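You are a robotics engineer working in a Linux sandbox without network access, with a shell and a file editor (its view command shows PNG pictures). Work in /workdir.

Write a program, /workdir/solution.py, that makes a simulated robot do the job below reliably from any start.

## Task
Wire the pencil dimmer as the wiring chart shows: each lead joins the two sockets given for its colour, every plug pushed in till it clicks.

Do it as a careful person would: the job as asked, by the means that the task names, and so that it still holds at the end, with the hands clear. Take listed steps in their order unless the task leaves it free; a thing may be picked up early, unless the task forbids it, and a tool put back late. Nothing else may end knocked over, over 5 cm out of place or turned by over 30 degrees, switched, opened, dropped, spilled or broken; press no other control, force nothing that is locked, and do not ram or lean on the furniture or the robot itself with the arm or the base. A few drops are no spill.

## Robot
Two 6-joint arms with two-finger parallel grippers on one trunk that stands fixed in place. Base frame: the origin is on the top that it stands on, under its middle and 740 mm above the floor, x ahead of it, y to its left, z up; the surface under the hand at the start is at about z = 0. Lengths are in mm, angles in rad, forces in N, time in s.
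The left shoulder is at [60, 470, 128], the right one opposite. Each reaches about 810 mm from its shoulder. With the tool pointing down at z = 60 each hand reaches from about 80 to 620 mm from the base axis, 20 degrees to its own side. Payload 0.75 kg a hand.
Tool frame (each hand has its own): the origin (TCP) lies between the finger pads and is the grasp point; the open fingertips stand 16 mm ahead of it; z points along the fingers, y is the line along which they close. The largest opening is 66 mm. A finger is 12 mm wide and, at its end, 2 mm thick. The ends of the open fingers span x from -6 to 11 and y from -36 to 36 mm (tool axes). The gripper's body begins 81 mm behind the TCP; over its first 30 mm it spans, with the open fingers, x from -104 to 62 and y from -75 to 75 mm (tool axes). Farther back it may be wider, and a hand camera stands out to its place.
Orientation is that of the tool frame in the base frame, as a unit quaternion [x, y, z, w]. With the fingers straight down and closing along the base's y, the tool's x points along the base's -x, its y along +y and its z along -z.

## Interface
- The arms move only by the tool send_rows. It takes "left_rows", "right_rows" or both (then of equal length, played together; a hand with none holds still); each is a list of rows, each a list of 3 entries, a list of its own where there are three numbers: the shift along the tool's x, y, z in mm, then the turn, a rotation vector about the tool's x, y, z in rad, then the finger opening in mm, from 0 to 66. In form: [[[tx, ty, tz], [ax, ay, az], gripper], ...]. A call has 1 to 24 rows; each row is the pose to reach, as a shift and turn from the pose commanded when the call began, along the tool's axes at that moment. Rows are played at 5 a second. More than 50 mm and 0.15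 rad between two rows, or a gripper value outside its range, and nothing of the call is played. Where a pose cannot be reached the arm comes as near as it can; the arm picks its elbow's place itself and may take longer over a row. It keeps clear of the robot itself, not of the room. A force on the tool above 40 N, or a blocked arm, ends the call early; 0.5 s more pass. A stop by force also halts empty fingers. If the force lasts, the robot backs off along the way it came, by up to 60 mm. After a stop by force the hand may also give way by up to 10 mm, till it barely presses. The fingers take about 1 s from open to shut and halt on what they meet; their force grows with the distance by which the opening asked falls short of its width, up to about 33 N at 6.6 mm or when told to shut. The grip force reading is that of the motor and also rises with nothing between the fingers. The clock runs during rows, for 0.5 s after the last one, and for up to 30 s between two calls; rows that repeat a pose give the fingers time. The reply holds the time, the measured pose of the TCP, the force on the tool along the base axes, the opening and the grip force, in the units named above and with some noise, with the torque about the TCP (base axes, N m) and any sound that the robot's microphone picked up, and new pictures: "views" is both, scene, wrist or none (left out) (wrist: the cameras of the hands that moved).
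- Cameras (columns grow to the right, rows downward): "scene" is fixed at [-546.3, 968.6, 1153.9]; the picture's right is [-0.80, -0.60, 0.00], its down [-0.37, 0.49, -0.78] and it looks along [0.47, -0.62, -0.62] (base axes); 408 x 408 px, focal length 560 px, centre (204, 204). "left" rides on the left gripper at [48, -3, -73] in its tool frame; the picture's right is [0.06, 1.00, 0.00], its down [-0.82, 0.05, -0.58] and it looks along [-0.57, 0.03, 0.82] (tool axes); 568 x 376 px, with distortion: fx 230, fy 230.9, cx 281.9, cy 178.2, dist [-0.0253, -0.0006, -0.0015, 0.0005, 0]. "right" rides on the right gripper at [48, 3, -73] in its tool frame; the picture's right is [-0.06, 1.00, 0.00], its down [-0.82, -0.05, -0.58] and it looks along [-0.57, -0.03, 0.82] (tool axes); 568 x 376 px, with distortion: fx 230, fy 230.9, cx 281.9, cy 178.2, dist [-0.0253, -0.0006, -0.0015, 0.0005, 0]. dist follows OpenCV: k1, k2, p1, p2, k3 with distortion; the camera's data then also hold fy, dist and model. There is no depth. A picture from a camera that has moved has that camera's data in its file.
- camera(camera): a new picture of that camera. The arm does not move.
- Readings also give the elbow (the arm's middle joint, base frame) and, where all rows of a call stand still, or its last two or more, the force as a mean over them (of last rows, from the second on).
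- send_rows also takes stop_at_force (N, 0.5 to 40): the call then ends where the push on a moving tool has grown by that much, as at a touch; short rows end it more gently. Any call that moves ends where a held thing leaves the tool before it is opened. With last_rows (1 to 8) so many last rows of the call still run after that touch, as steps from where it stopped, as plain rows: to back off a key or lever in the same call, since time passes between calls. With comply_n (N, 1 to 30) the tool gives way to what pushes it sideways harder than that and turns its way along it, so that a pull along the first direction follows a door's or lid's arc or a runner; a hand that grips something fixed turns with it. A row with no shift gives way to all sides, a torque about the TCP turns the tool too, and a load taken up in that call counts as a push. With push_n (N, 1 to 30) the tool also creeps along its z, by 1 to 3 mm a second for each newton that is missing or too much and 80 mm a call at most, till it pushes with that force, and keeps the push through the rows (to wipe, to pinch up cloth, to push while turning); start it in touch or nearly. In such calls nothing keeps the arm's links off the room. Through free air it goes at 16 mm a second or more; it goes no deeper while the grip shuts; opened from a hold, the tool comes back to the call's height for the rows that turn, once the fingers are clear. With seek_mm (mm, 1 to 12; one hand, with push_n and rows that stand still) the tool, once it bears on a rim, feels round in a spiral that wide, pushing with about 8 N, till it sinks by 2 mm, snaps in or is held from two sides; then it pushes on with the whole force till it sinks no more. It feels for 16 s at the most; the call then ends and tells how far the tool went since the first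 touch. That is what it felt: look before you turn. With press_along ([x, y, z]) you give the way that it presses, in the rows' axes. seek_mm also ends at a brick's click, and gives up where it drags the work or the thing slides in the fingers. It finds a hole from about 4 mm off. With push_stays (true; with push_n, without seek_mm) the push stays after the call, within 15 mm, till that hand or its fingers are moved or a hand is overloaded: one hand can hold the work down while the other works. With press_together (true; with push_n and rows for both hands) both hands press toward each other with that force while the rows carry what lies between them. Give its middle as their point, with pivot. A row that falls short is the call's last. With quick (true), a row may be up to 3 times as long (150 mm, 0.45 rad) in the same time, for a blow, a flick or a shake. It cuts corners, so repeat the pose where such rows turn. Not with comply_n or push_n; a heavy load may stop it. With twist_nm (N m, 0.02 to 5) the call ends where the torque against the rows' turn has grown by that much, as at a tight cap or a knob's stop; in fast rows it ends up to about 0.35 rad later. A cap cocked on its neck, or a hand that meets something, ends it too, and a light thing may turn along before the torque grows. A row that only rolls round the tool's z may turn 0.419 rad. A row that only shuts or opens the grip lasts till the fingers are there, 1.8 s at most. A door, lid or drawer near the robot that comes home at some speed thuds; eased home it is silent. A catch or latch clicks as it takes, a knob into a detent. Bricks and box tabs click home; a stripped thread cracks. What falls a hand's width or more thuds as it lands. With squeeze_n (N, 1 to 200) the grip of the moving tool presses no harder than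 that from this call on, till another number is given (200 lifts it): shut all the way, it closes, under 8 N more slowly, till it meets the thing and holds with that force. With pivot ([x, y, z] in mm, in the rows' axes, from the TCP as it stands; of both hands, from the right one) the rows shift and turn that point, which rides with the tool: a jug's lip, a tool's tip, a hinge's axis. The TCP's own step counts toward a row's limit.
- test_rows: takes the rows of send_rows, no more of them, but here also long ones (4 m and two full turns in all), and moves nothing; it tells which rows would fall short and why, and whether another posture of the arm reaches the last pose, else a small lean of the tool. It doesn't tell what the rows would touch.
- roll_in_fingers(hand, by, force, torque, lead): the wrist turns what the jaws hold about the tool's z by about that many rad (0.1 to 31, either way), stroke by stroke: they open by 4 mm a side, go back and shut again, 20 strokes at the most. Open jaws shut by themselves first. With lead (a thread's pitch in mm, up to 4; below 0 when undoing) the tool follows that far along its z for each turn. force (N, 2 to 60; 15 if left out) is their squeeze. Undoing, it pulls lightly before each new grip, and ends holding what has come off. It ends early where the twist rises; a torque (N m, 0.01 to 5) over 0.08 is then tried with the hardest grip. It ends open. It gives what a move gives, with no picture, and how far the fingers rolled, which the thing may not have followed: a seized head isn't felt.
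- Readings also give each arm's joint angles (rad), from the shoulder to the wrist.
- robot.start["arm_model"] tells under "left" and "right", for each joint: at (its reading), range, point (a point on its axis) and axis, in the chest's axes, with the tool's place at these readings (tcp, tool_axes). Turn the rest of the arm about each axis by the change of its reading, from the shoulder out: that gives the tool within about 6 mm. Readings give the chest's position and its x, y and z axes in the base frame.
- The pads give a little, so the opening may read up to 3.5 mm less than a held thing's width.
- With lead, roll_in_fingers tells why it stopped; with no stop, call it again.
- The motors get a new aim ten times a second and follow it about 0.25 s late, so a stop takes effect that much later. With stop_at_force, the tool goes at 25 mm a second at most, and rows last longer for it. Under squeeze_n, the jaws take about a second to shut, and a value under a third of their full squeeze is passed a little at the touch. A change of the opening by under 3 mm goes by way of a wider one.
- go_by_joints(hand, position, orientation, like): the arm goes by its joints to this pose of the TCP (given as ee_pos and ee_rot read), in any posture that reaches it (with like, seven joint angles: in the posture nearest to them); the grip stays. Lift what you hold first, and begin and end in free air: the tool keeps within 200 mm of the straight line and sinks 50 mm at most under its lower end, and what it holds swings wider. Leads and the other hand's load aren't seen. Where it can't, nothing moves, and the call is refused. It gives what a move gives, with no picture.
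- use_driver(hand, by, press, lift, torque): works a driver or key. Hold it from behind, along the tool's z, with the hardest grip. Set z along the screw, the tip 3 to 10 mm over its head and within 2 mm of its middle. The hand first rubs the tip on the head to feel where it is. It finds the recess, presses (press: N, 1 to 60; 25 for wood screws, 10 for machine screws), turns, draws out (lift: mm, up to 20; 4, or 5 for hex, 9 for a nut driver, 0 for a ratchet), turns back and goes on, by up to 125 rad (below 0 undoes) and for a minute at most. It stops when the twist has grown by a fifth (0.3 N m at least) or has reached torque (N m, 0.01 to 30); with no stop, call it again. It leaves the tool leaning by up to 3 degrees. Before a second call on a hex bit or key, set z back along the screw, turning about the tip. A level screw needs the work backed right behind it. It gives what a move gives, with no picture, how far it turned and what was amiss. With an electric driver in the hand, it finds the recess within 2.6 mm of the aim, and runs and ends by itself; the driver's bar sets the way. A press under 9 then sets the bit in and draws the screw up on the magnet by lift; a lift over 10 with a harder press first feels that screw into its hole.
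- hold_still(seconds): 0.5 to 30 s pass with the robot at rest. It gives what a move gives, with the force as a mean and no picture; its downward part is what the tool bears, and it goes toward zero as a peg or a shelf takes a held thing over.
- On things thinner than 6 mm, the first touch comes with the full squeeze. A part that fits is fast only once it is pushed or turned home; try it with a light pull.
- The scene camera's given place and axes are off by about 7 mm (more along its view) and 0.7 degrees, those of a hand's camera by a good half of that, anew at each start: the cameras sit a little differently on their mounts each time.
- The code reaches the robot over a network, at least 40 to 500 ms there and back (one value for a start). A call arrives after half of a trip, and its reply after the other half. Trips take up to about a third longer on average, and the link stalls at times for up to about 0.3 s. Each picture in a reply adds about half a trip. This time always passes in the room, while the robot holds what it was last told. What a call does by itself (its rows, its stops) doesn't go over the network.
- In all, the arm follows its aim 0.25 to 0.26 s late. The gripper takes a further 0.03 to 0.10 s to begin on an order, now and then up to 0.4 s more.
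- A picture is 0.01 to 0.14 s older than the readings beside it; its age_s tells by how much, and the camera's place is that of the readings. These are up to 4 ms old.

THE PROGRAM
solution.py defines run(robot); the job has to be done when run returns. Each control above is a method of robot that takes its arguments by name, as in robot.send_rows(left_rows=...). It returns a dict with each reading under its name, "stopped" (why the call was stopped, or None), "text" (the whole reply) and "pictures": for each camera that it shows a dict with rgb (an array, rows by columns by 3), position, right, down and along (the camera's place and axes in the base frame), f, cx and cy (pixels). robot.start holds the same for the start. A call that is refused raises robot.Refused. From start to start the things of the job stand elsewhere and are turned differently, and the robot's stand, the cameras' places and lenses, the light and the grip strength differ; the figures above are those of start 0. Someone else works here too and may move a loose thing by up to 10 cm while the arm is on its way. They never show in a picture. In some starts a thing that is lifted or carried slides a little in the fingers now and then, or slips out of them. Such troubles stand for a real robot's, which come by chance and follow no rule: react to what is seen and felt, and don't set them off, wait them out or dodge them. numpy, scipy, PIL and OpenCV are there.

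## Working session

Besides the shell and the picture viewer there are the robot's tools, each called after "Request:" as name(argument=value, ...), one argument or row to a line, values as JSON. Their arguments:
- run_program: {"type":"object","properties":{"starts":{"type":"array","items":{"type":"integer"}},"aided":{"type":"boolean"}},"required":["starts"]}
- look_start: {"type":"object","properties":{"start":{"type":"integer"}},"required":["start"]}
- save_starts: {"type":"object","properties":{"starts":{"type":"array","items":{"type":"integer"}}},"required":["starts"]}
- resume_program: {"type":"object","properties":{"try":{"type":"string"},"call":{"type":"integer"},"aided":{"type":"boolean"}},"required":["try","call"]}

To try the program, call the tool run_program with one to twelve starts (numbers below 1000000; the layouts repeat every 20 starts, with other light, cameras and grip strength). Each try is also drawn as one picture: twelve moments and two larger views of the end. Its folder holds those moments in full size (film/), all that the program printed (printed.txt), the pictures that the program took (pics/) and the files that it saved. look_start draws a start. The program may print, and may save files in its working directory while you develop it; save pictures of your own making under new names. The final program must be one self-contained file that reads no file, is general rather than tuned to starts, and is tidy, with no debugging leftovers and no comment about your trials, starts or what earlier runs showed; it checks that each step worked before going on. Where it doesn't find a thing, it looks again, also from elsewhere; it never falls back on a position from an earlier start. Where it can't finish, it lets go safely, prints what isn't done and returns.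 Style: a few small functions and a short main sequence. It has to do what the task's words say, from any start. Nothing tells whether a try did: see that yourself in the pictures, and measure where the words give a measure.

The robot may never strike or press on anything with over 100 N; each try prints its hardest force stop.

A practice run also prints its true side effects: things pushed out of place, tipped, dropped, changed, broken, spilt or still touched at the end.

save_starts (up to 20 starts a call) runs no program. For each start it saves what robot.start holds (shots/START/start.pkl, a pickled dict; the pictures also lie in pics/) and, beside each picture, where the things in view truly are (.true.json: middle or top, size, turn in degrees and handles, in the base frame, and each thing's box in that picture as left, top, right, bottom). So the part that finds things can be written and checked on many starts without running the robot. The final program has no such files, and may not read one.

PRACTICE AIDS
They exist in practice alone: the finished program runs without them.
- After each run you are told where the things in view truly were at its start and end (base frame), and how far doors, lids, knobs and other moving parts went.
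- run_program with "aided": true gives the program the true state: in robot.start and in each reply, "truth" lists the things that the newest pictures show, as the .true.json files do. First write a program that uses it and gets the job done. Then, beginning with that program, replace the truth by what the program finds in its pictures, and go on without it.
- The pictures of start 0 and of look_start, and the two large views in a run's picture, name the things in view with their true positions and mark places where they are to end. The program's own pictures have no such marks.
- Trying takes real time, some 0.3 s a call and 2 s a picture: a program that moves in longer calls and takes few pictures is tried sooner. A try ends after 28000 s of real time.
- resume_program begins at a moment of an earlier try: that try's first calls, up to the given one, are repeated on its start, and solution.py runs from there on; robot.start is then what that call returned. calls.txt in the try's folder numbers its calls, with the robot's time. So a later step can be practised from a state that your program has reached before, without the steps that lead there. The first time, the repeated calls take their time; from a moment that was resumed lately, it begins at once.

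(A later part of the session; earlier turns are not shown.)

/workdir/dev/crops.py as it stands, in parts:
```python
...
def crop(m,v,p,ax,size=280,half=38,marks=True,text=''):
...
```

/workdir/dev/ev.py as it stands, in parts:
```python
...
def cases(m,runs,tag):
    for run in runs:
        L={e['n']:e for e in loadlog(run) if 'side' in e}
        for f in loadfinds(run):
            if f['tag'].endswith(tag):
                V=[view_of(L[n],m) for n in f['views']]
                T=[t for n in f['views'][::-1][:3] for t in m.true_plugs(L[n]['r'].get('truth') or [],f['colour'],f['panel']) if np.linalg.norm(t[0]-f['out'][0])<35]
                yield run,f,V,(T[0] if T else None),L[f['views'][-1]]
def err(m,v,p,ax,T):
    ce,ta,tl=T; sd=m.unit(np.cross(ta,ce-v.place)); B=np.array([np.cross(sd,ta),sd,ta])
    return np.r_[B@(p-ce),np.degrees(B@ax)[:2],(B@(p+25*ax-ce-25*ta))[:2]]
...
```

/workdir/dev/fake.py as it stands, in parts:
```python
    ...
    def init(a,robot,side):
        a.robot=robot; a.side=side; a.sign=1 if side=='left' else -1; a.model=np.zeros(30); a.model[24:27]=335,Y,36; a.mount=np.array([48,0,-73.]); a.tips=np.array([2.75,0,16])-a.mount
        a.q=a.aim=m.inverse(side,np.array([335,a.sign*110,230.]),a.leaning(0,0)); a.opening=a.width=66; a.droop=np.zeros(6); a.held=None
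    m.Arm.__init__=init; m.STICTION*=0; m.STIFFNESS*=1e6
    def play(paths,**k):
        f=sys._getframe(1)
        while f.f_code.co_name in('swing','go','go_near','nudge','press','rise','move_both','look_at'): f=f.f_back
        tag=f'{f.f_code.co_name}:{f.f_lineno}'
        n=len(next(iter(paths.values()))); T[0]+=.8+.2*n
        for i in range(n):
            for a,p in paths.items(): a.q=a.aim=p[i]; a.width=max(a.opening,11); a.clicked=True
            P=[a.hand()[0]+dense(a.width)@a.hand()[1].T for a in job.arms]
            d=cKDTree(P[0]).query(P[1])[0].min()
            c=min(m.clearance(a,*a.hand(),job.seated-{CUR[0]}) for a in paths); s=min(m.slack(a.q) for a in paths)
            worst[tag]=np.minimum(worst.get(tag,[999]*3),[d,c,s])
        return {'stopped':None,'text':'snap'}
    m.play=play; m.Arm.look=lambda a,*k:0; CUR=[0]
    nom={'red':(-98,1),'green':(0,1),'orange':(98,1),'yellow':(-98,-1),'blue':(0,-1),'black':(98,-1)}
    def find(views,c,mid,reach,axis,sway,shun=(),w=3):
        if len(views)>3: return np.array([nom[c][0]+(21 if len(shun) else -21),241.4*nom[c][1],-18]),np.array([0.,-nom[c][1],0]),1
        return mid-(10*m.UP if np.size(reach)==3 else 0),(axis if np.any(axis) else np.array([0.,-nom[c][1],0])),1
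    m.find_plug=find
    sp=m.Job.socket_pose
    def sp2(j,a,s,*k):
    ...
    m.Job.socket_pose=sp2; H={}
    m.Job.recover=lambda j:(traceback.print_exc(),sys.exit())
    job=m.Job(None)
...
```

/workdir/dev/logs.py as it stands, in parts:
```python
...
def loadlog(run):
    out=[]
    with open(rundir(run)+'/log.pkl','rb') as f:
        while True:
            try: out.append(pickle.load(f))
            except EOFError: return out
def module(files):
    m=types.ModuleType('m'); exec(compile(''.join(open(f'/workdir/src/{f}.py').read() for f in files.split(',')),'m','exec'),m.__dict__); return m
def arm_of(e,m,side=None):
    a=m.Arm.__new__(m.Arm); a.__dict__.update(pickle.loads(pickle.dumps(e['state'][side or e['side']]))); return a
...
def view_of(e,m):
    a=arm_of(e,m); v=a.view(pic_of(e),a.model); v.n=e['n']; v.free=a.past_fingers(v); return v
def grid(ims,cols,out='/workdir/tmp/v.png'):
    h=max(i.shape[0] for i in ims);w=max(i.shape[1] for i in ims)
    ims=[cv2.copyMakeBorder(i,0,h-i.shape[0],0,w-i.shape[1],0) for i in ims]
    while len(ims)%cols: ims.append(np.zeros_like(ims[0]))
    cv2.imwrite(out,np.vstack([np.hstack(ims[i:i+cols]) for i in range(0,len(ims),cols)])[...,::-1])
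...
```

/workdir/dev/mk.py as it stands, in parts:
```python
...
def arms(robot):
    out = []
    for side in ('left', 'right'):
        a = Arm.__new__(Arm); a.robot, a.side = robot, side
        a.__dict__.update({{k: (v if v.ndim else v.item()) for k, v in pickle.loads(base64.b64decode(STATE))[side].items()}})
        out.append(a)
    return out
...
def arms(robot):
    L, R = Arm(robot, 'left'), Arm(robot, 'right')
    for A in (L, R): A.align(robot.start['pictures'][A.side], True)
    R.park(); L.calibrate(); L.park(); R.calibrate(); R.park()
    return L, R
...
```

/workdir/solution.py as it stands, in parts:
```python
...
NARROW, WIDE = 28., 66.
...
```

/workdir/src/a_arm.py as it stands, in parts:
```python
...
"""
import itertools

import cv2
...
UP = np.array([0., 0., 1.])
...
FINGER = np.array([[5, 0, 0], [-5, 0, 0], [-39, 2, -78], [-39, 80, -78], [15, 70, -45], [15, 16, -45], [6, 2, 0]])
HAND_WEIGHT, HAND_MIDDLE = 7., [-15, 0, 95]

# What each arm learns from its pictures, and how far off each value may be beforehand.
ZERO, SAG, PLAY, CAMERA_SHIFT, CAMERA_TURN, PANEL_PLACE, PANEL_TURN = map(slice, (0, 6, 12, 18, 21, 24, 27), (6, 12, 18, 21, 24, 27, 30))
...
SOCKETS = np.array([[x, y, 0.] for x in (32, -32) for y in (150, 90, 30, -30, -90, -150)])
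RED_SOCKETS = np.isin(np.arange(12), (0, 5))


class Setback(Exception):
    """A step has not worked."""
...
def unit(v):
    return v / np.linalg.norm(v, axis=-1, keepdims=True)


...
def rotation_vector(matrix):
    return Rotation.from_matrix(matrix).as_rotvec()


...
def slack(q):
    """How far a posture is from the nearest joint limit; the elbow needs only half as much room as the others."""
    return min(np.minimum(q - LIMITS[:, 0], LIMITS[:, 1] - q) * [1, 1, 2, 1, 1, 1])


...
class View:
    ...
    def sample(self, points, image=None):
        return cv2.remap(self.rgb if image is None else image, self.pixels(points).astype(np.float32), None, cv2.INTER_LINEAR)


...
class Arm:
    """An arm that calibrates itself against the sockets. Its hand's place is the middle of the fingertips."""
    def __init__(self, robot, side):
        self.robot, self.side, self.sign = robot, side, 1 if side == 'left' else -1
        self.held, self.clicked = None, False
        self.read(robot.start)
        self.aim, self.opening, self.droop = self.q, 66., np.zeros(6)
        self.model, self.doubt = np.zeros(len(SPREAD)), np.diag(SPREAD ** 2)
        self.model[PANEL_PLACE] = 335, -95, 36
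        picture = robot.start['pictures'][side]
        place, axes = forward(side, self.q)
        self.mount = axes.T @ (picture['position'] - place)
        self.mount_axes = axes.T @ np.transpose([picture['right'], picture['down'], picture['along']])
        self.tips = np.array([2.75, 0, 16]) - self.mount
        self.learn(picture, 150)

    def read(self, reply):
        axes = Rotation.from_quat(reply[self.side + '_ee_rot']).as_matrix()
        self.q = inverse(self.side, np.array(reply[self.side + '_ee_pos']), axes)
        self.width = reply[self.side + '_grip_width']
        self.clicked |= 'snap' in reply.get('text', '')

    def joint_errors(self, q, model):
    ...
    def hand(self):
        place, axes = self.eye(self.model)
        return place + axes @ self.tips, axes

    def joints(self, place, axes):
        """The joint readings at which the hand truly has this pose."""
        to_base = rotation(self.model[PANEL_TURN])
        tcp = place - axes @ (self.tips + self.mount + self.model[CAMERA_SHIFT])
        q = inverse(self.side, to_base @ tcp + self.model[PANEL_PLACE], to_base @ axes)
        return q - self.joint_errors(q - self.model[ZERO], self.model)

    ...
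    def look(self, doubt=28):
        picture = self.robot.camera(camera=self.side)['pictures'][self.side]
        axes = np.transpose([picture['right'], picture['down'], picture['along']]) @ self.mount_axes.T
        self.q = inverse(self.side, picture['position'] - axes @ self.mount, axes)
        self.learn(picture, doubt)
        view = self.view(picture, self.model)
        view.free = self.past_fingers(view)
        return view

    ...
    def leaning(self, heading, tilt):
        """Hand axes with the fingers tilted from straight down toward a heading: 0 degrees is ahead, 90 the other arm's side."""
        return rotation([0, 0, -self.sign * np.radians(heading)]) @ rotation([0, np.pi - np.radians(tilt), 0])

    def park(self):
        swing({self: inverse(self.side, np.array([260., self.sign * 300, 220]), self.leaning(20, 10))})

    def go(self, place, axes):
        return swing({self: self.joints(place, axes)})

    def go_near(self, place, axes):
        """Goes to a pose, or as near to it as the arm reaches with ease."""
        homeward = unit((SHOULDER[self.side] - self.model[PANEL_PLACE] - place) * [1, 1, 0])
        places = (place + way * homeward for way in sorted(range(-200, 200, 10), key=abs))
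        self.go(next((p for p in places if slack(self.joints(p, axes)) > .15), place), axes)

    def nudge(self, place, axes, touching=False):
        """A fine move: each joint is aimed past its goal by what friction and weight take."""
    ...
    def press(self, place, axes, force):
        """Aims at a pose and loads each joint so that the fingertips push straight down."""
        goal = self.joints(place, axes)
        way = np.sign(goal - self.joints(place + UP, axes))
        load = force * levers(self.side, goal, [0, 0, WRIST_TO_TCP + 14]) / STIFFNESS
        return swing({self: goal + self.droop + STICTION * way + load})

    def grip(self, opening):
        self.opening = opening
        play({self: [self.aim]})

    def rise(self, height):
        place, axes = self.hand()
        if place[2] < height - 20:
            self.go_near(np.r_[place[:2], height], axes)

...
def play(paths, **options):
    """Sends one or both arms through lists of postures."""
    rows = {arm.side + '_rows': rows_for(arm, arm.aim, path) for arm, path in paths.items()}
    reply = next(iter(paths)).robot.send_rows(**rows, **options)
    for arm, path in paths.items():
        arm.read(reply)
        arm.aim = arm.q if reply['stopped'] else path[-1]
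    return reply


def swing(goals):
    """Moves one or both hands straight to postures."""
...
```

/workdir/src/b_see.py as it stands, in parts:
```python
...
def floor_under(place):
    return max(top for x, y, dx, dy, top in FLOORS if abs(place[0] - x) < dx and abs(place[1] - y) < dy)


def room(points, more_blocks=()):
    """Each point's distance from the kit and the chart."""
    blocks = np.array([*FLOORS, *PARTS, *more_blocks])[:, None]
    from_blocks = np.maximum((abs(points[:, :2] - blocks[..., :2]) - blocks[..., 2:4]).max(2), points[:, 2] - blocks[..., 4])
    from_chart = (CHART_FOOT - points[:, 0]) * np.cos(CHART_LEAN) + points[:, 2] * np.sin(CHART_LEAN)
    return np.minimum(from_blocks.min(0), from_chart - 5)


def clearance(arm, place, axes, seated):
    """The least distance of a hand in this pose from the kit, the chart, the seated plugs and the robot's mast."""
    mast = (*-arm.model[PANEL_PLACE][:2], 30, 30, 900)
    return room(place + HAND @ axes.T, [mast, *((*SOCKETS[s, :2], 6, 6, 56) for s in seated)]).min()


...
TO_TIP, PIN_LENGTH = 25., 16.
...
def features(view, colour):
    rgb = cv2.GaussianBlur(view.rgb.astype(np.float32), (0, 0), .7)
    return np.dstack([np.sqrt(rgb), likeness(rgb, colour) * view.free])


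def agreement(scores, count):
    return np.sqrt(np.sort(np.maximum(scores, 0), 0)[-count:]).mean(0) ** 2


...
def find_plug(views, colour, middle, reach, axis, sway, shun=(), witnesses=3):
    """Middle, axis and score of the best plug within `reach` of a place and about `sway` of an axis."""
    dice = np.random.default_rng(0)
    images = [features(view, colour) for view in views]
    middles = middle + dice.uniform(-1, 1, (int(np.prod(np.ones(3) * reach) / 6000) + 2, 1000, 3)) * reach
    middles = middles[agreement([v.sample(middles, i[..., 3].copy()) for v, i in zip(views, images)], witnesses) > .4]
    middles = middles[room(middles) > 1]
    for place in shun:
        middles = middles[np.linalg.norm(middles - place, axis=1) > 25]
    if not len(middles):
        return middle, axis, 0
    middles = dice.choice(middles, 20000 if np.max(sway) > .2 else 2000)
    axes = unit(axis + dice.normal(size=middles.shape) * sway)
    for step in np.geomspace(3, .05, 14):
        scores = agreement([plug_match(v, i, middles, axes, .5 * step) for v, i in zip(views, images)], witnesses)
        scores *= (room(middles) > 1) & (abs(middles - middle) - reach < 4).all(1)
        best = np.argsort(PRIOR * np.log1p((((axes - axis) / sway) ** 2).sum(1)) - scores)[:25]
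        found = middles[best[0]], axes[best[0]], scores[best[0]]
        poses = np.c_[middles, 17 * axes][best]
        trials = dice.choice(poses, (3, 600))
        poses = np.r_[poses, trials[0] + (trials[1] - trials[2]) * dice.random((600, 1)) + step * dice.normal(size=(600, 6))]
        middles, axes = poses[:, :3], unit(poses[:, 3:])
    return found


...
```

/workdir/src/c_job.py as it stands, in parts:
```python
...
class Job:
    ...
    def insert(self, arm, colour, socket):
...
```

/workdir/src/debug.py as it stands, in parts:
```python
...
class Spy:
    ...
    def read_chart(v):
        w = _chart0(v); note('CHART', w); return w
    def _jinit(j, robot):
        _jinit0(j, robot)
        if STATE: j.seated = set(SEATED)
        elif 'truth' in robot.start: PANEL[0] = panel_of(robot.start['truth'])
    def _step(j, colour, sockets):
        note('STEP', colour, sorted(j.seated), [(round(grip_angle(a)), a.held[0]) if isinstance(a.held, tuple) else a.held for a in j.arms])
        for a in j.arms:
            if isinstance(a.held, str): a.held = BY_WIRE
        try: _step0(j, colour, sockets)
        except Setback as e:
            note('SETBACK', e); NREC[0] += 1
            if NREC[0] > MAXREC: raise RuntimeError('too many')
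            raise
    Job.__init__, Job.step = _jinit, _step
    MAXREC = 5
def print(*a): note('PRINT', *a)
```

View /workdir/tmp/v.png

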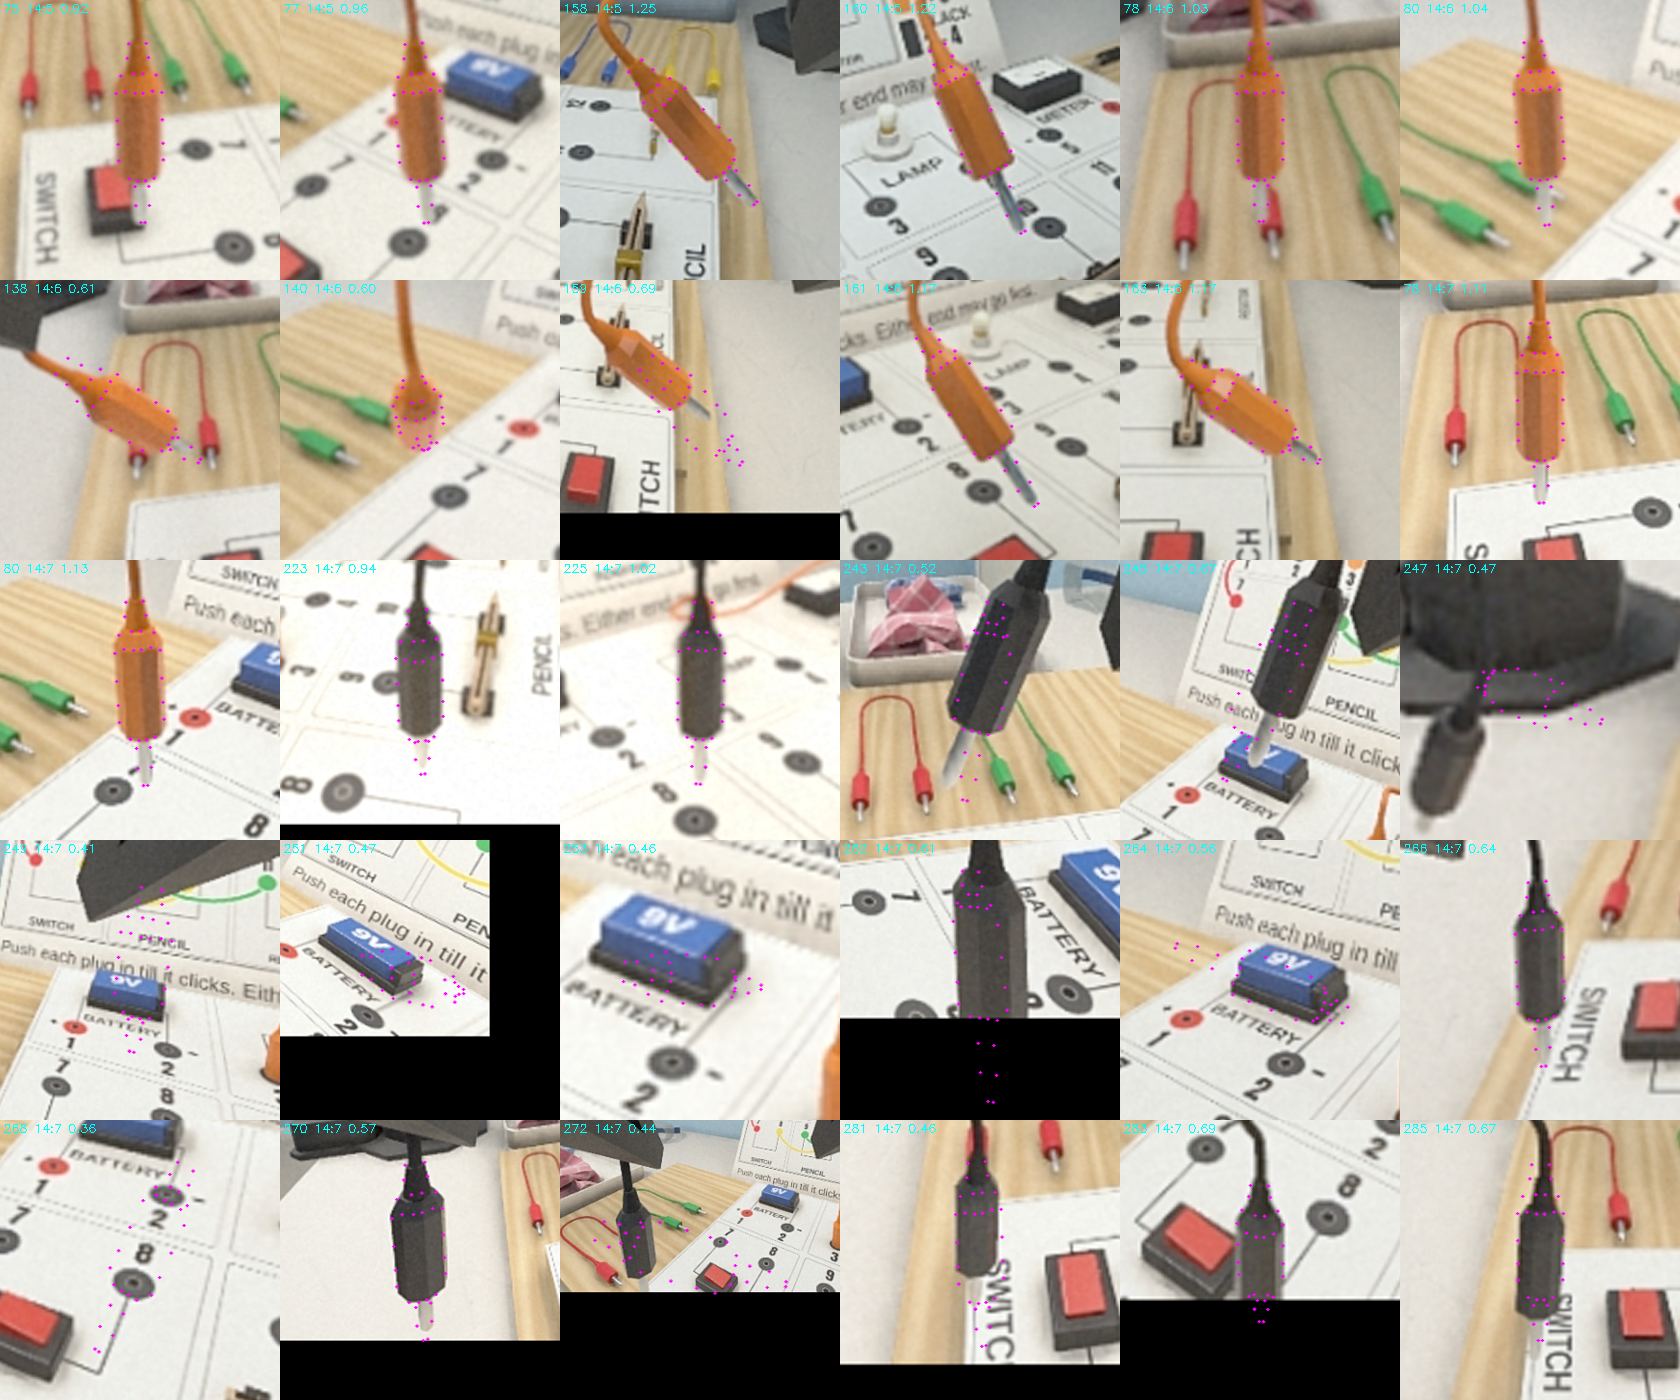

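```bash
cd /workdir && python3 - <<'E'
p='src/b_see.py'; s=open(p).read()
old=s[s.index("    dice = np.random.default_rng(0)"):s.index("    if not len(middles):")]
new='''    def possible(places):
        apart = np.linalg.norm(places[:, None] - np.reshape(shun, (-1, 3)), axis=2) > 25
        return apart.all(1) & (room(places) > 1) & (abs(places - middle) - reach < 4).all(1)

    dice = np.random.default_rng(0)
    images = [features(view, colour) for view in views]
    middles = middle + dice.uniform(-1, 1, (int(np.prod(np.ones(3) * reach) / 6000) + 2, 1000, 3)) * reach
    middles = middles[agreement([v.sample(middles, i[..., 3].copy()) for v, i in zip(views, images)], witnesses) > .4]
    middles = middles[possible(middles)]
'''
s=s.replace(old,new)
s=s.replace('''witnesses)
        scores *= (room(middles) > 1) & (abs(middles - middle) - reach < 4).all(1)''','''witnesses) * possible(middles)''')
open(p,'w').write(s)
E
cat > tmp/s1.py <<'E'
import sys; sys.path.insert(0,'/workdir/dev')
from crops import *
np.set_printoptions(precision=1,suppress=True,linewidth=200)
m=module('a_arm,b_see,c_job')
L={e['n']:e for e in loadlog('14:7') if 'side' in e}
ims=[]
for n in (241,243,245,247,260,262,264,266,268,270,272,279,281,283,285,287):
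    v=view_of(L[n],m); a=arm_of(L[n],m); o=arm_of(L[n],m,'left')
    p,ax,s=m.find_plug([v],'black',np.array([-90,60,130]),[80,80,60],-m.UP,.4)
    print(n,L[n]['r'].get('time_s'),'%.2f'%s,p,ax,'tips',a.hand()[0],'holder',o.hand()[0]); ims.append(crop(m,v,p,ax,size=200))
grid(ims,8)
E
python3 tmp/s1.py
```

```text
241 None 1.43 [-113.2   62.9  113.5] [-0.2  0.2 -1. ] tips [-131.3   58.   163.3] holder [-112.5   95.8  332.3]
243 None 1.20 [-79.   39.6 152.6] [-0.4  0.1 -0.9] tips [-88.5  40.1 157.9] holder [-112.5   95.8  332.3]
245 None 1.35 [-94.5  24.2 171.4] [-0.2  0.2 -0.9] tips [-117.2   34.2  182.8] holder [-112.5   95.8  332.3]
247 None 1.00 [-164.7  143.2  108. ] [-0.4  0.1 -0.9] tips [-71.2 -17.  208.5] holder [-112.5   95.8  332.3]
260 None 0.70 [-12.8  66.3  72.1] [-0.6  0.5  0.5] tips [-133.    56.8  163.3] holder [-113.9   94.   331.8]
262 None 1.08 [-52.   20.1 106.1] [-0.4 -0.8 -0.5] tips [-89.5  38.6 156.9] holder [-113.9   94.   331.8]
264 None 1.29 [-120.8   81.3   66. ] [-0.1  0.  -1. ] tips [-72.8  16.3 126.3] holder [-113.9   94.   331.8]
266 None 1.29 [-98.   55.2  66.1] [-0.1 -0.  -1. ] tips [-41.3 -29.3 149.7] holder [-113.9   94.   331.8]
268 None 0.55 [-136.2   95.9   66.1] [ 0.1  1.  -0.3] tips [-172.4   79.7  162.8] holder [-113.9   94.   331.8]
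270 None 1.37 [-172.6   20.7  136.7] [-0.1 -0.1 -1. ] tips [-121.8   14.8  172.1] holder [-113.9   94.   331.8]
272 None 1.21 [-164.4   89.2  123.6] [-0. -0. -1.] tips [-132.    56.9  163.1] holder [-113.9   94.   331.8]
279 None 0.57 [-72.  138.7 107.6] [-0.5 -0.  -0.9] tips [-131.4   56.   161.9] holder [-113.2   93.6  330.5]
281 None 0.91 [-110.8   87.1   66. ] [-0.1  0.  -1. ] tips [-88.1  37.8 156. ] holder [-113.2   93.6  330.5]
283 None 0.87 [-112.1   70.7   66.1] [ 0.1  0.1 -1. ] tips [-167.9   43.9  203.6] holder [-113.2   93.6  330.5]
285 None 0.88 [-109.4   60.8   66. ] [-0.1  0.  -1. ] tips [-102.8   17.5  120.6] holder [-113.2   93.6  330.5]
287 None 0.67 [-70.1 131.4 190.5] [ 1.  -0.2 -0.1] tips [-124.9   48.4   70.3] holder [-113.2   93.6  330.5]
```

View /workdir/tmp/v.png

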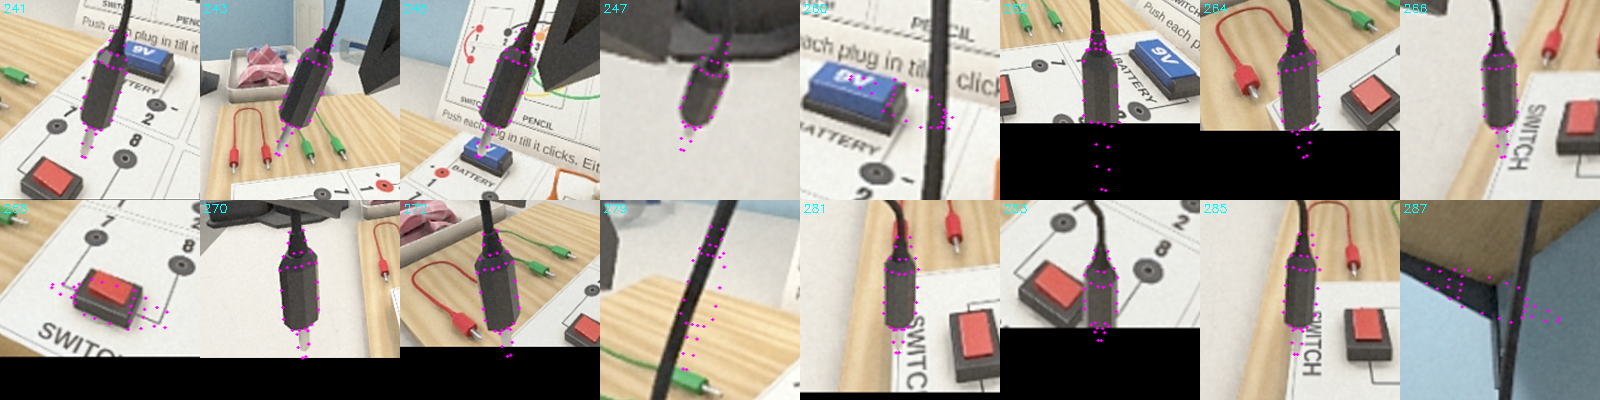

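```bash
cd /workdir && cat > tmp/s2.py <<'E'
import sys; sys.path.insert(0,'/workdir/dev')
from ev import *
m=module('a_arm,b_see,c_job,debug')
for run,f,V,T,e in cases(m,sys.argv[1].split(','),'pick_up'):
    if len(V)>3: continue
    p,ax,s=m._find0(V,f['colour'],*f['args'])
    print(run,len(V),f['colour'],'%.2f'%s,err(m,V[-1],p,ax,T)[:5] if T else p.round())
E
(python3 tmp/s2.py 14:0,14:6,14:7 > tmp/o1 & python3 tmp/s2.py 14:5,14:13 > tmp/o2; wait; cat tmp/o1 tmp/o2 | sort -k2,3 | column -c 200)
```

```text
bash: column: command not found
```

```bash
cd /workdir && cat tmp/o1 tmp/o2 | sort -k2,3 | tr -s ' ' | paste - -
```

```text
14:13 1 black 1.18 [ 3. -0.3 1.4 1.3 -0.6]	14:7 1 black 0.97 [ 120. -242. -21.]
14:13 1 green 1.11 [-1.7 0. 0.7 1.4 -0.7]	14:7 1 green 1.05 [-1.2 -0.1 0.4 -0.1 -0.2]
14:0 1 orange 0.96 [-9.4 0.5 -1.7 6.9 0.3]	14:13 1 orange 0.92 [-7.9 -0.1 -2.2 5.8 0. ]
14:5 1 orange 1.02 [-5.4 0.1 -0.9 3.6 0.3]	14:6 1 orange 0.91 [-7.3 0.1 -1.1 5. 0.1]
14:7 1 orange 0.81 [-9.7 -0.2 -1.3 4.7 -0.1]	14:13 1 yellow 0.97 [-5. -0.2 0.2 3. -0.8]
14:13 1 yellow 0.97 [-6. 0.5 0. 8.1 0.8]	14:13 1 yellow 0.99 [-6.4 -0.2 -0.5 7.8 -0.5]
14:13 1 yellow 1.00 [-5.5 0.5 -0.2 8.6 0.9]	14:13 1 yellow 1.01 [-7. 0.3 -0.3 9. 0.1]
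14:7 1 yellow 0.99 [-6. -0.8 -0.5 4.9 -0.4]	14:0 2 black 0.41 [ 103. -105. 6.]
14:0 2 black 0.52 [ 59. -113. 12.]	14:0 2 black 0.55 [ 59. -106. 13.]
14:0 2 black 0.56 [ 52. -113. 18.]	14:0 2 black 0.57 [ 52. -113. 18.]
14:0 2 black 0.61 [179. -76. 27.]	14:13 2 black 1.06 [1.4 0.4 1.6 1.4 0.3]
14:5 2 black 0.40 [ 102. -102. 8.]	14:5 2 black 0.42 [ 102. -102. 9.]
14:5 2 black 0.55 [ 59. -106. 14.]	14:5 2 black 0.55 [ 59. -107. 14.]
14:5 2 black 0.56 [ 59. -107. 14.]	14:6 2 black 0.53 [ 59. -103. 14.]
14:6 2 black 0.56 [ 52. -108. 8.]	14:6 2 black 0.62 [ 53. -105. 5.]
14:6 2 black 0.63 [ 53. -105. 6.]	14:7 2 black 0.00 [85. 95. 8.]
14:7 2 black 0.64 [ 52. -105. 7.]	14:7 2 black 1.09 [ 119. -241. -19.]
14:13 2 green 1.07 [ 1. -0.1 1.5 -0.2 0.3]	14:7 2 green 1.08 [ 0.6 -0.1 0.9 -0.4 0.5]
14:0 2 orange 0.76 [-0.2 0.9 0.3 0.2 -0.8]	14:13 2 orange 0.78 [-0.1 0.5 0.3 -0.6 -1.1]
14:5 2 orange 0.87 [-2.3 1.4 -1.8 -1.1 0.3]	14:6 2 orange 0.78 [-1.3 0. -0.2 2.4 0.3]
14:7 2 orange 0.73 [-1.8 0.2 0. 2.5 -0. ]	14:13 2 yellow 0.86 [-0.9 -0.3 0.4 0.3 -0.9]
14:13 2 yellow 0.89 [-0.7 -0.5 0.6 1.1 -1.3]	14:13 2 yellow 0.89 [-0.9 -0.4 0.4 0.3 -1.1]
14:13 2 yellow 0.91 [-0.8 -0.5 0.8 0.9 -1.1]	14:13 2 yellow 0.92 [-0.1 0.2 1. 2.6 -0.9]
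14:7 2 yellow 0.89 [ 0.5 -0.3 0.7 0.5 -1.1]	
```

```bash
cd /workdir && cp src/c_job.py tmp/c_job_14.py && python3 - <<'E'
p='src/a_arm.py'; s=open(p).read()
s=s.replace("import itertools\n","import contextlib\nimport itertools\n")
s=s.replace("self.held, self.clicked = None, False","self.held, self.heard = None, set()")
s=s.replace('''        self.clicked |= 'snap' in reply.get('text', '')
''','''        self.listen(reply)

    def listen(self, reply):
        self.heard |= {sound for sound in (CLICK_IN, POP_OUT) if sound in reply.get('text', '')}
''')
s=s.replace('''        picture = self.robot.camera(camera=self.side)['pictures'][self.side]
''','''        reply = self.robot.camera(camera=self.side)
        self.listen(reply)
        picture = reply['pictures'][self.side]
''')
s=s.replace("RED_SOCKETS = np.isin(np.arange(12), (0, 5))\n","RED_SOCKETS = np.isin(np.arange(12), (0, 5))\nCLICK_IN, POP_OUT = 'snap', 'pop'\n")
s=s.replace("HAND_WEIGHT, HAND_MIDDLE = 7., [-15, 0, 95]\n","HAND_WEIGHT, HAND_MIDDLE = 7., [-15, 0, 95]\nNARROW, WIDE = 28., 66.\n")
s=s.replace("self.q, 66., np.zeros(6)","self.q, WIDE, np.zeros(6)")
s=s.replace('''    def park(self):
''','''    def park(self):
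        self.opening = WIDE
''')
s=s.replace('''    def rise(self, height):''','''    def release(self):
        """Opens the fingers and draws them back."""
        self.held = None
        self.grip(max(self.opening, NARROW))
        place, axes = self.hand()
        self.go_near(place - 60 * axes[:, 2], axes)

    def rise(self, height):''')
s=s.replace('''    reply = next(iter(paths)).robot.send_rows(**rows, **options)
''','''    robot = next(iter(paths)).robot
    try:
        reply = robot.send_rows(**rows, **options)
    except robot.Refused as refusal:
        raise Setback(refusal)
''')
open(p,'w').write(s)
E
cat > src/c_job.py <<'E'


# ---------------------------------------------------------------- grips

# What a hand holds: a plug's middle and axis in the hand's axes, or one of these.
BY_WIRE, ASKEW = 'by its wire', 'askew'
WIRE_HOLD = 65.
LIKELY, PLAIN = .55, .75


def serves(arm, socket):
    return arm.sign * SOCKETS[socket, 1] > 0


def grip_angle(axis):
    return np.degrees(np.arctan2(axis[0], axis[2]))


def usable(held):
    """Whether a plug can go into a socket as it is held."""
    return isinstance(held, tuple) and 30 < grip_angle(held[1]) < 61 and -4 < held[0] @ held[1] < 15


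def grasp_axes(axis, below, angle):
    """Hand axes with the fingers at an angle (degrees) to a plug, the camera on the side `below`."""
    below, angle = unit(below - axis * (below @ axis)), np.radians(angle)
    x, z = np.sin(angle) * axis + np.cos(angle) * below, np.cos(angle) * axis - np.sin(angle) * below
    return np.column_stack([x, np.cross(z, x), z])


def shut_on(arm, middle, axis):
    arm.grip(0)
    if not 8 < arm.width < 14:
        raise Setback('the fingers have missed the plug')
    place, axes = arm.hand()
    arm.held = (middle - place) @ axes * [1, 0, 1], unit(axis @ axes * [1, 0, 1])


def socket_pose(arm, socket, held, heading):
    """The pose of a hand in which the plug that it holds stands upright with its tip on a socket."""
    middle, axis = held
    axes = arm.leaning(heading, grip_angle(axis))
    return SOCKETS[socket] - axes @ (middle + TO_TIP * axis), axes


def measure_grip(arm, colour, place, axes):
    """Looks at the held plug on the way down to a socket."""
    views = []
    for height in (45, 25):
        arm.go(place + height * UP, axes)
        views.append(arm.look())
    views[0].place, views[0].axes = views[1].place, views[1].axes
    place, axes = arm.hand()
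    middle, axis, score = find_plug(views, colour, place + axes @ arm.held[0], 10, axes @ arm.held[1], .05)
    arm.held = ((middle - place) @ axes, axis @ axes) if score > PLAIN else ASKEW


def enter(arm, place, axes, touches):
    """Feels for the hole with light touches, each where it is then most likely, and returns the place at which the pin went in."""
    forth, aside = np.mgrid[-7:7.1:.5, -5:5.1:.5].reshape(2, -1, 1)
    offsets = forth * np.cross(axes[:, 1], UP) + aside * axes[:, 1]
    for _ in range(5):
        odds = 1 / (5 + forth ** 2 + 2.5 * aside ** 2).ravel()
        for touch in touches:
            odds *= np.clip(np.linalg.norm((offsets - touch)[:, :2], axis=1) / 2, .5, 1) ** 3
        spot = place + offsets[odds.argmax()]
        for height in (16, 10, 6, 3):
            arm.nudge(spot + height * UP, axes, touching=height == 16)
        for depth, force in ((2, 0), (6, 2), (9, 3)):
            arm.press(spot - depth * UP, axes, force)
        reached = arm.hand()[0] - place
        if reached[2] < -4:
            touches.clear()
            return place + reached * [1, 1, 0]
        touches.append(reached)
    raise Setback('the pin does not find the hole')


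def push_home(arm, place, axes):
    """Pushes until the plug clicks. A plug that jams half way is let go for a moment, so that it can straighten."""
    for forces in ((5, 9, 12, 15), (9, 13, 17), (9, 13, 17, 21)):
        for force in forces:
            arm.press(place - PIN_LENGTH * UP, axes, force)
            if CLICK_IN in arm.heard:
                return
        if arm.hand()[0][2] > place[2] - 9:
            break
        swing({arm: arm.q})
        arm.grip(18)
        arm.grip(0)
        place = np.r_[arm.hand()[0][:2], place[2]]
        if arm.width < 8:
            break
    pull_out(arm, place, axes)
    raise Setback('the plug does not click')


def pull_out(arm, place, axes):
    heard = set(arm.heard)
    for force in (5, 10, 14, 18, 22):
        arm.press(place - 5 * UP, axes, -force)
        if arm.hand()[0][2] > place[2] - 7:
            break
    arm.heard = heard


# ---------------------------------------------------------------- the job

class Job:
    """One hand lifts a lead by a plug, the other takes the end that hangs down, then the plugs go in one by one."""

    def __init__(self, robot):
        self.arms = Arm(robot, 'left'), Arm(robot, 'right')
        self.seated, self.survey, self.misses, self.touches = {}, [], [], []

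    def other(self, arm):
        return self.arms[arm is self.arms[0]]

    def calibrate(self):
        for arm in self.arms:
            self.other(arm).park()
            arm.calibrate()
        arm.park()
        self.hanging_place = np.array([-110, -arm.model[PANEL_PLACE][1], 330])

    def read_wiring(self):
        for place, arm in itertools.product(([100, 130, 175], [60, 100, 190], [110, 60, 160]), self.arms):
            arm.go_near(np.array(place), arm.leaning(20, 52))
            wiring = read_chart(arm.look())
            arm.park()
            if wiring:
                return wiring
        raise Setback('the chart cannot be read')

    def look_around(self):
        views = []
        for arm in self.arms:
            for x, y, tilt in ((40, 250, 5), (-10, 150, 10), (-65, 260, 5), (-100, 140, 5), (-130, 260, -5), (-160, 150, -10)):
                arm.go_near(np.array([x, arm.sign * y, 175]), arm.leaning(0, tilt))
                views.append(arm.look())
            arm.park()
        return views

    def look_at(self, arm, target, heading, tilt, distance=85):
        place, axes = target - distance * arm.leaning(heading, tilt + 10)[:, 2], arm.leaning(heading, tilt)
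        while clearance(arm, place, axes, self.seated) < 30 and place[2] < 150:
            place = place + 10 * UP
        arm.go_near(place, axes)
        return arm.look()

    def plan_pick(self, middle, axis, sockets):
        """Merit, arm, place and axes of the best grip on a lying plug; a flat grip can go into a socket as it is."""
        plans = []
        for arm, angle, flip in itertools.product(self.arms, (48, 54, 75, 90, 110), (1, -1)):
            axes = grasp_axes(axis, UP, angle) * [flip, flip, 1]
            place = middle - 3 * axis
            place[2] = max(place[2] - 4, floor_under(place) + 4.5)
            ease = min(clearance(arm, place, axes, self.seated), 7, 50 * min(slack(arm.joints(place + z * UP, axes)) for z in (0, 90)))
            flat = angle < 60 and flip == 1 and any(serves(arm, s) for s in sockets)
            plans.append((ease + 2 * flat - abs(angle - (48 if flat else 90)) / 50 + arm.sign * middle[1] / 500, arm, place, axes))
        return max(plans, key=lambda plan: plan[0])

    def choose_plug(self, colour, sockets):
        """Middle and axis of the plug by which a lying lead is best picked up."""
        self.survey = self.survey or self.look_around()
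        plugs = []
        for _ in range(2):
            shun = self.misses + [plug[0] for plug in plugs]
            plugs.append(find_plug(self.survey, colour, np.array([-60, 0, 0]), [212, 440, 33], np.zeros(3), [1, 1, .25], shun))
        middle, axis, score = max(plugs, key=lambda p: self.plan_pick(*p[:2], sockets)[0] + 30 * min(p[2], .8 * plugs[0][2]) - p[0][0] / 100)
        if score < .2:
            self.misses = []
            raise Setback('no plug is in sight')
        self.misses = [*self.misses[-1:], middle]
        return middle, axis

    def pick_up(self, colour, sockets):
        middle, axis = self.choose_plug(colour, sockets)
        arm = self.plan_pick(middle, axis, sockets)[1]
        arm.go_near(np.r_[min(middle[0], 20), middle[1], 150], arm.leaning(80, 20))
        views = [self.look_at(arm, middle, heading, 15) for heading in (80, -20)]
        middle, axis, score = find_plug(views, colour, middle, 18, np.zeros(3), [1, 1, .3])
        merit, chosen, place, axes = self.plan_pick(middle, axis, sockets)
        if score < LIKELY or merit < -3:
            raise Setback('no plug can be gripped there')
        if chosen is not arm:
            arm.rise(150)
            arm.park()
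            arm = chosen
        arm.opening = NARROW
        arm.go_near(np.r_[min(place[0], 20), place[1], 130], axes)
        arm.go(place + 45 * UP, axes)
        if find_plug([arm.look()], colour, middle, 3, axis, .05)[2] < LIKELY:
            raise Setback('the plug has moved')
        for height in (22, 10, 3, 0):
            arm.nudge(place + height * UP, axes, touching=height < 5)
        shut_on(arm, middle, axis)
        self.misses = []

    def hang(self, arm):
        """Lifts a lead clear of everything and returns where its free end should hang."""
        self.other(arm).rise(140)
        self.other(arm).park()
        arm.rise(130)
        x, y, z = arm.hand()[0]
        if z < 280:
            arm.go_near(np.array([min(x, 30), y, 320]), arm.leaning(70, 48))
        arm.go(self.hanging_place, arm.leaning(50, 48))
        return arm.hand()[0] + [25, 0, -230]

    def present(self, arm, socket):
        """Holds the plug that hangs from the gripped wire out to the other hand and returns its place."""
        arm.go(np.array([-100, SOCKETS[socket, 1] + 50 * arm.sign, 160]), arm.leaning(90, 66))
        return arm.hand()[0] - WIRE_HOLD * UP

    def sight(self, arm, colour, guess):
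        """Two views of a hanging plug, its middle and its axis, once it has been seen at the same place twice."""
        arm.opening = WIDE
        views, last = [], None
        for heading in (40, 85, 35, 90, 45, 95, 40, 80, 35, 85):
            target, distance = (guess, 155) if last is None else (last, 85)
            views.append(self.look_at(arm, target, heading, 42, distance))
            if len(views) > 1:
                middle, axis, score = find_plug(views[-2:], colour, guess, [85, 85, 60], -UP, .4)
                if score > LIKELY and last is not None and np.linalg.norm(middle - last) < 4:
                    return views[-2:], middle, axis
                last = middle if score > PLAIN - .03 * len(views) else None
        raise Setback('no plug hangs there')

    def take(self, arm, colour, guess, by_wire):
        """Grips a hanging plug, or the wire just above it."""
        views, middle, axis = self.sight(arm, colour, guess)

        def merit(axes):
            ease = min(slack(arm.joints(middle - way * axes[:, 2], axes)) for way in (0, 40))
            turn = np.linalg.norm(rotation_vector(axes.T @ arm.leaning(50, 52)))
            return min(clearance(arm, middle, axes, self.seated), 60 * ease, 15) - 10 * turn

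        axes = max((grasp_axes(axis, -arm.leaning(heading, 90)[:, 2], 52) for heading in range(-40, 141, 10)), key=merit)
        back = np.cross(axes[:, 1], axis)
        arm.opening = 44.
        arm.go(middle + 30 * back - 5 * axis, axes)
        middle, axis, score = find_plug(views + [arm.look()], colour, middle, 4, axis, .05)
        axes = arm.leaning(50, 72) if by_wire else grasp_axes(axis, back, 52)
        place = middle - (WIRE_HOLD if by_wire else 6) * axis + 5 * axes[:, 2]
        for way in (14, 3, 0):
            arm.nudge(place + way * back, axes)
        if by_wire:
            arm.grip(0)
            arm.held = BY_WIRE
        else:
            shut_on(arm, middle, axis)

    def move_both(self, poses):
        """Moves both hands together; one that is up high first steps aside."""
        for arm in self.arms:
            if arm.hand()[0][2] > 280:
                arm.go(self.hanging_place + [0, 130 * arm.sign, -90], arm.leaning(45, 48))
        swing({arm: arm.joints(*pose) for arm, pose in poses.items()})

    def let_go(self, arm):
        """Leaves a lead hanging from the other hand, or else lays it down."""
        other = self.other(arm)
        if not other.held:
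            arm.rise(100)
            for height in (90, 5):
                arm.go_near(np.array([-135, arm.hand()[0][1], height]), arm.leaning(50, 48))
        elif arm.held is not BY_WIRE:
            self.move_both({a: (self.hanging_place + [0, 85 * a.sign, -140], a.leaning(50, 50)) for a in self.arms})
            self.move_both({other: (self.hanging_place, other.leaning(50, 48)),
                            arm: (self.hanging_place + [10, 50 * arm.sign, -205], arm.leaning(50, 65))})
        arm.release()

    def roomiest_heading(self, arm, socket, held):
        def merit(heading):
            place, axes = socket_pose(arm, socket, held, heading)
            ease = min(slack(arm.joints(place + z * UP, axes)) for z in (-PIN_LENGTH, 60))
            return min(clearance(arm, place - PIN_LENGTH * UP, axes, self.seated.keys() - {socket}), 13, 50 * ease) - abs(heading - 30) / 25
        return max(range(0, 91, 5), key=merit)

    def insert(self, arm, colour, socket):
        other, heading = self.other(arm), self.roomiest_heading(arm, socket, arm.held)
        place, axes = socket_pose(arm, socket, arm.held, heading)
        self.move_both({arm: (place + 85 * UP, axes), other: (SOCKETS[socket] + [-10, 130 * other.sign, 150], other.leaning(60, 50))})
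        measure_grip(arm, colour, place, axes)
        if not usable(arm.held) or abs(axes[:, 2] @ UP + arm.held[1][2]) > .06:
            raise Setback('the plug has shifted in the fingers')
        place, axes = socket_pose(arm, socket, arm.held, heading)
        arm.heard.discard(CLICK_IN)
        push_home(arm, enter(arm, place, axes, self.touches), axes)
        self.seated[socket], arm.held = colour, None
        swing({arm: arm.q})
        arm.release()
        arm.rise(130)

    def unplug(self, socket):
        """Takes a lead by its seated plug again, so that the loose end can be hung up."""
        arm = next(a for a in self.arms if serves(a, socket))
        axis = np.array([np.sin(.87), 0, np.cos(.87)])
        held = 6 * axis - 4 * UP, axis
        place, axes = socket_pose(arm, socket, held, self.roomiest_heading(arm, socket, held))
        for a in self.arms:
            a.rise(150)
        self.other(arm).park()
        arm.opening = NARROW
        for height in (80, 0):
            arm.go(place - 40 * axes[:, 2] + height * UP, axes)
        arm.look()
        for way in (25, 10, 2, 0):
            arm.nudge(place - PIN_LENGTH * UP - way * axes[:, 2], axes)
        shut_on(arm, SOCKETS[socket] + (TO_TIP - PIN_LENGTH) * UP, -UP)
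        del self.seated[socket]
        pull_out(arm, place, axes)

    def step(self, colour, sockets):
        """Does the next thing that a lead needs, going by what the hands hold."""
        if not self.grips_hold():
            raise Setback('the lead has slipped')
        empty = [s for s in sockets if s not in self.seated]
        holders = [arm for arm in self.arms if arm.held]
        ready = {arm: s for s in empty for arm in holders if serves(arm, s) and usable(arm.held)}
        spare = [arm for arm in holders if arm not in ready and (arm.held is not BY_WIRE or len(holders) > len(empty))]
        if not holders and len(empty) == 2:
            self.pick_up(colour, sockets)
        elif not holders:
            self.unplug(*self.seated.keys() & sockets)
        elif len(holders) < len(empty):
            taker = self.other(holders[0])
            self.take(taker, colour, self.hang(holders[0]), bool(ready) and not any(serves(taker, s) for s in sockets))
        elif spare:
            self.let_go(spare[0])
        elif ready:
            self.insert(*[(arm, colour, s) for arm, s in ready.items()][0])
        else:
            self.take(self.other(holders[0]), colour, self.present(holders[0], empty[0]), False)

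    def grips_hold(self):
        """Updates what the hands hold from how far they are open; False if one has lost its lead."""
        lost = [arm for arm in self.arms if arm.held and arm.width < .25]
        for arm in self.arms:
            arm.held = None if arm in lost else ASKEW if isinstance(arm.held, tuple) and arm.width < 8 else arm.held
        return not lost

    def recover(self):
        self.survey = []
        self.grips_hold()
        for arm in self.arms:
            for action in ([arm.rise] if arm.held else [arm.release, arm.rise, arm.park]):
                with contextlib.suppress(Setback):
                    action()

    def wire(self, colour, sockets):
        for _ in range(40):
            if self.seated.keys() >= set(sockets):
                break
            try:
                self.step(colour, sockets)
            except Setback as setback:
                print(colour, setback)
                self.recover()
        for arm in self.arms:
            with contextlib.suppress(Setback):
                if arm.held:
                    self.let_go(arm)
                arm.rise()
                arm.park()

    def inspect(self):
        """Forgets the plugs that are no longer seen to be seated."""
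        views = self.look_around()
        for socket, colour in list(self.seated.items()):
            middle, _, score = find_plug(views, colour, SOCKETS[socket] + 12 * UP, 2, -UP, .03)
            print('CHECK', socket + 1, round(score, 2), middle - SOCKETS[socket])


def awkwardness(sockets):
    """Back row first, and last the leads at the panel's ends, which the hands have to pass over."""
    x, y, _ = SOCKETS[sockets].mean(0)
    return abs(y) > 100, -x, y


def run(robot):
    job = Job(robot)
    job.calibrate()
    wiring = job.read_wiring()
    for colour in sorted(wiring, key=lambda c: awkwardness(wiring[c])):
        job.wire(colour, wiring[colour])
    job.inspect()
E
sed -i 's/def rise(self, height):/def rise(self, height=140):/' src/a_arm.py
sed -i 's/\.rise(1[345]0)/.rise()/; s/arm.rise(100)/arm.rise()/' src/c_job.py
sed -i "s/a.clicked=True/a.heard={'snap'}/; s/a.held=None$/a.held=None; a.heard=set()/; s/job.seated-{CUR/job.seated.keys()-{CUR/; s/return mid-(10\*m.UP if np.size(reach)==3 else 0)/return mid/; s/m.Arm.look=lambda a,\*k:0/m.Arm.look=lambda a,*k:types.SimpleNamespace(place=0,axes=0)/" dev/fake.py
python3 - <<'E'
p='/workdir/dev/fake.py'; s=open(p).read()
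old=s[s.index("    sp=m.Job.socket_pose"):s.index("    m.Job.recover=")]
s=s.replace(old,'''    sp=m.Job.roomiest_heading
    def sp2(j,a,s,held):
        h=sp(j,a,s,held); p,R=m.socket_pose(a,s,held,h); CUR[0]=s; H[s+1]=(h,round(m.clearance(a,p-16*m.UP,R,j.seated.keys()-{s}))); return h
    m.Job.roomiest_heading=sp2; H={}
''').replace("'look_at')","'look_at','release')")
open(p,'w').write(s)
p='/workdir/src/debug.py'; s=open(p).read()
s=s.replace("grip_angle(a)","grip_angle(a.held[1])").replace("if isinstance(a.held, str): a.held = BY_WIRE","if isinstance(a.held, str): a.held = BY_WIRE if a.held == BY_WIRE else ASKEW").replace("set(SEATED)","dict(SEATED)").replace("MAXREC = 5","MAXREC = 10")
open(p,'w').write(s)
E
python3 dev/fake.py
```

```text
-45 time 568.7999999999998 {3: (30, 16), 5: (30, 15), 2: (40, 15), 4: (30, 16), 9: (0, 14), 11: (25, 15), 8: (30, 14), 10: (0, 14), 12: (10, 14), 6: (60, 15), 7: (45, 13), 1: (65, 15)}
   pick_up:716 [463.2    8.96   0.26]
   grip:333 [13.43  8.96  0.25]
   sight:742 [23.55 32.94  0.62]
   take:767 [22.25 50.62  0.31]
   present:733 [34.68 87.82  0.37]
   let_go:792 [ 37.55 100.1    0.4 ]
-95 time 570.5999999999998 {3: (30, 16), 5: (30, 15), 2: (40, 15), 4: (30, 16), 9: (0, 14), 11: (25, 15), 8: (30, 14), 10: (0, 14), 12: (10, 14), 6: (60, 15), 7: (45, 13), 1: (70, 13)}
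   pick_up:716 [416.94   8.96   0.26]
   grip:333 [13.43  8.96  0.26]
   sight:742 [22.06 23.99  0.64]
   take:762 [47.74 28.39  0.19]
   take:767 [22.25 51.02  0.26]
   present:733 [34.68 87.82  0.36]
   let_go:792 [37.55 99.99  0.4 ]
-145 time 575.7999999999996 {3: (30, 16), 5: (50, 14), 2: (40, 15), 4: (30, 16), 9: (85, 13), 11: (20, 16), 8: (30, 14), 10: (0, 14), 12: (0, 16), 6: (60, 15), 7: (45, 13), 1: (70, 13)}
   pick_up:716 [371.65   8.96   0.33]
   grip:333 [9.61 8.96 0.25]
   sight:742 [10.83  4.97  0.52]
   take:762 [46.41 30.65  0.16]
   take:767 [19.3  51.02  0.21]
   insert:813 [66.12 18.05  0.17]
   present:733 [21.1  87.82  0.39]
   let_go:792 [28.46 99.83  0.43]
```

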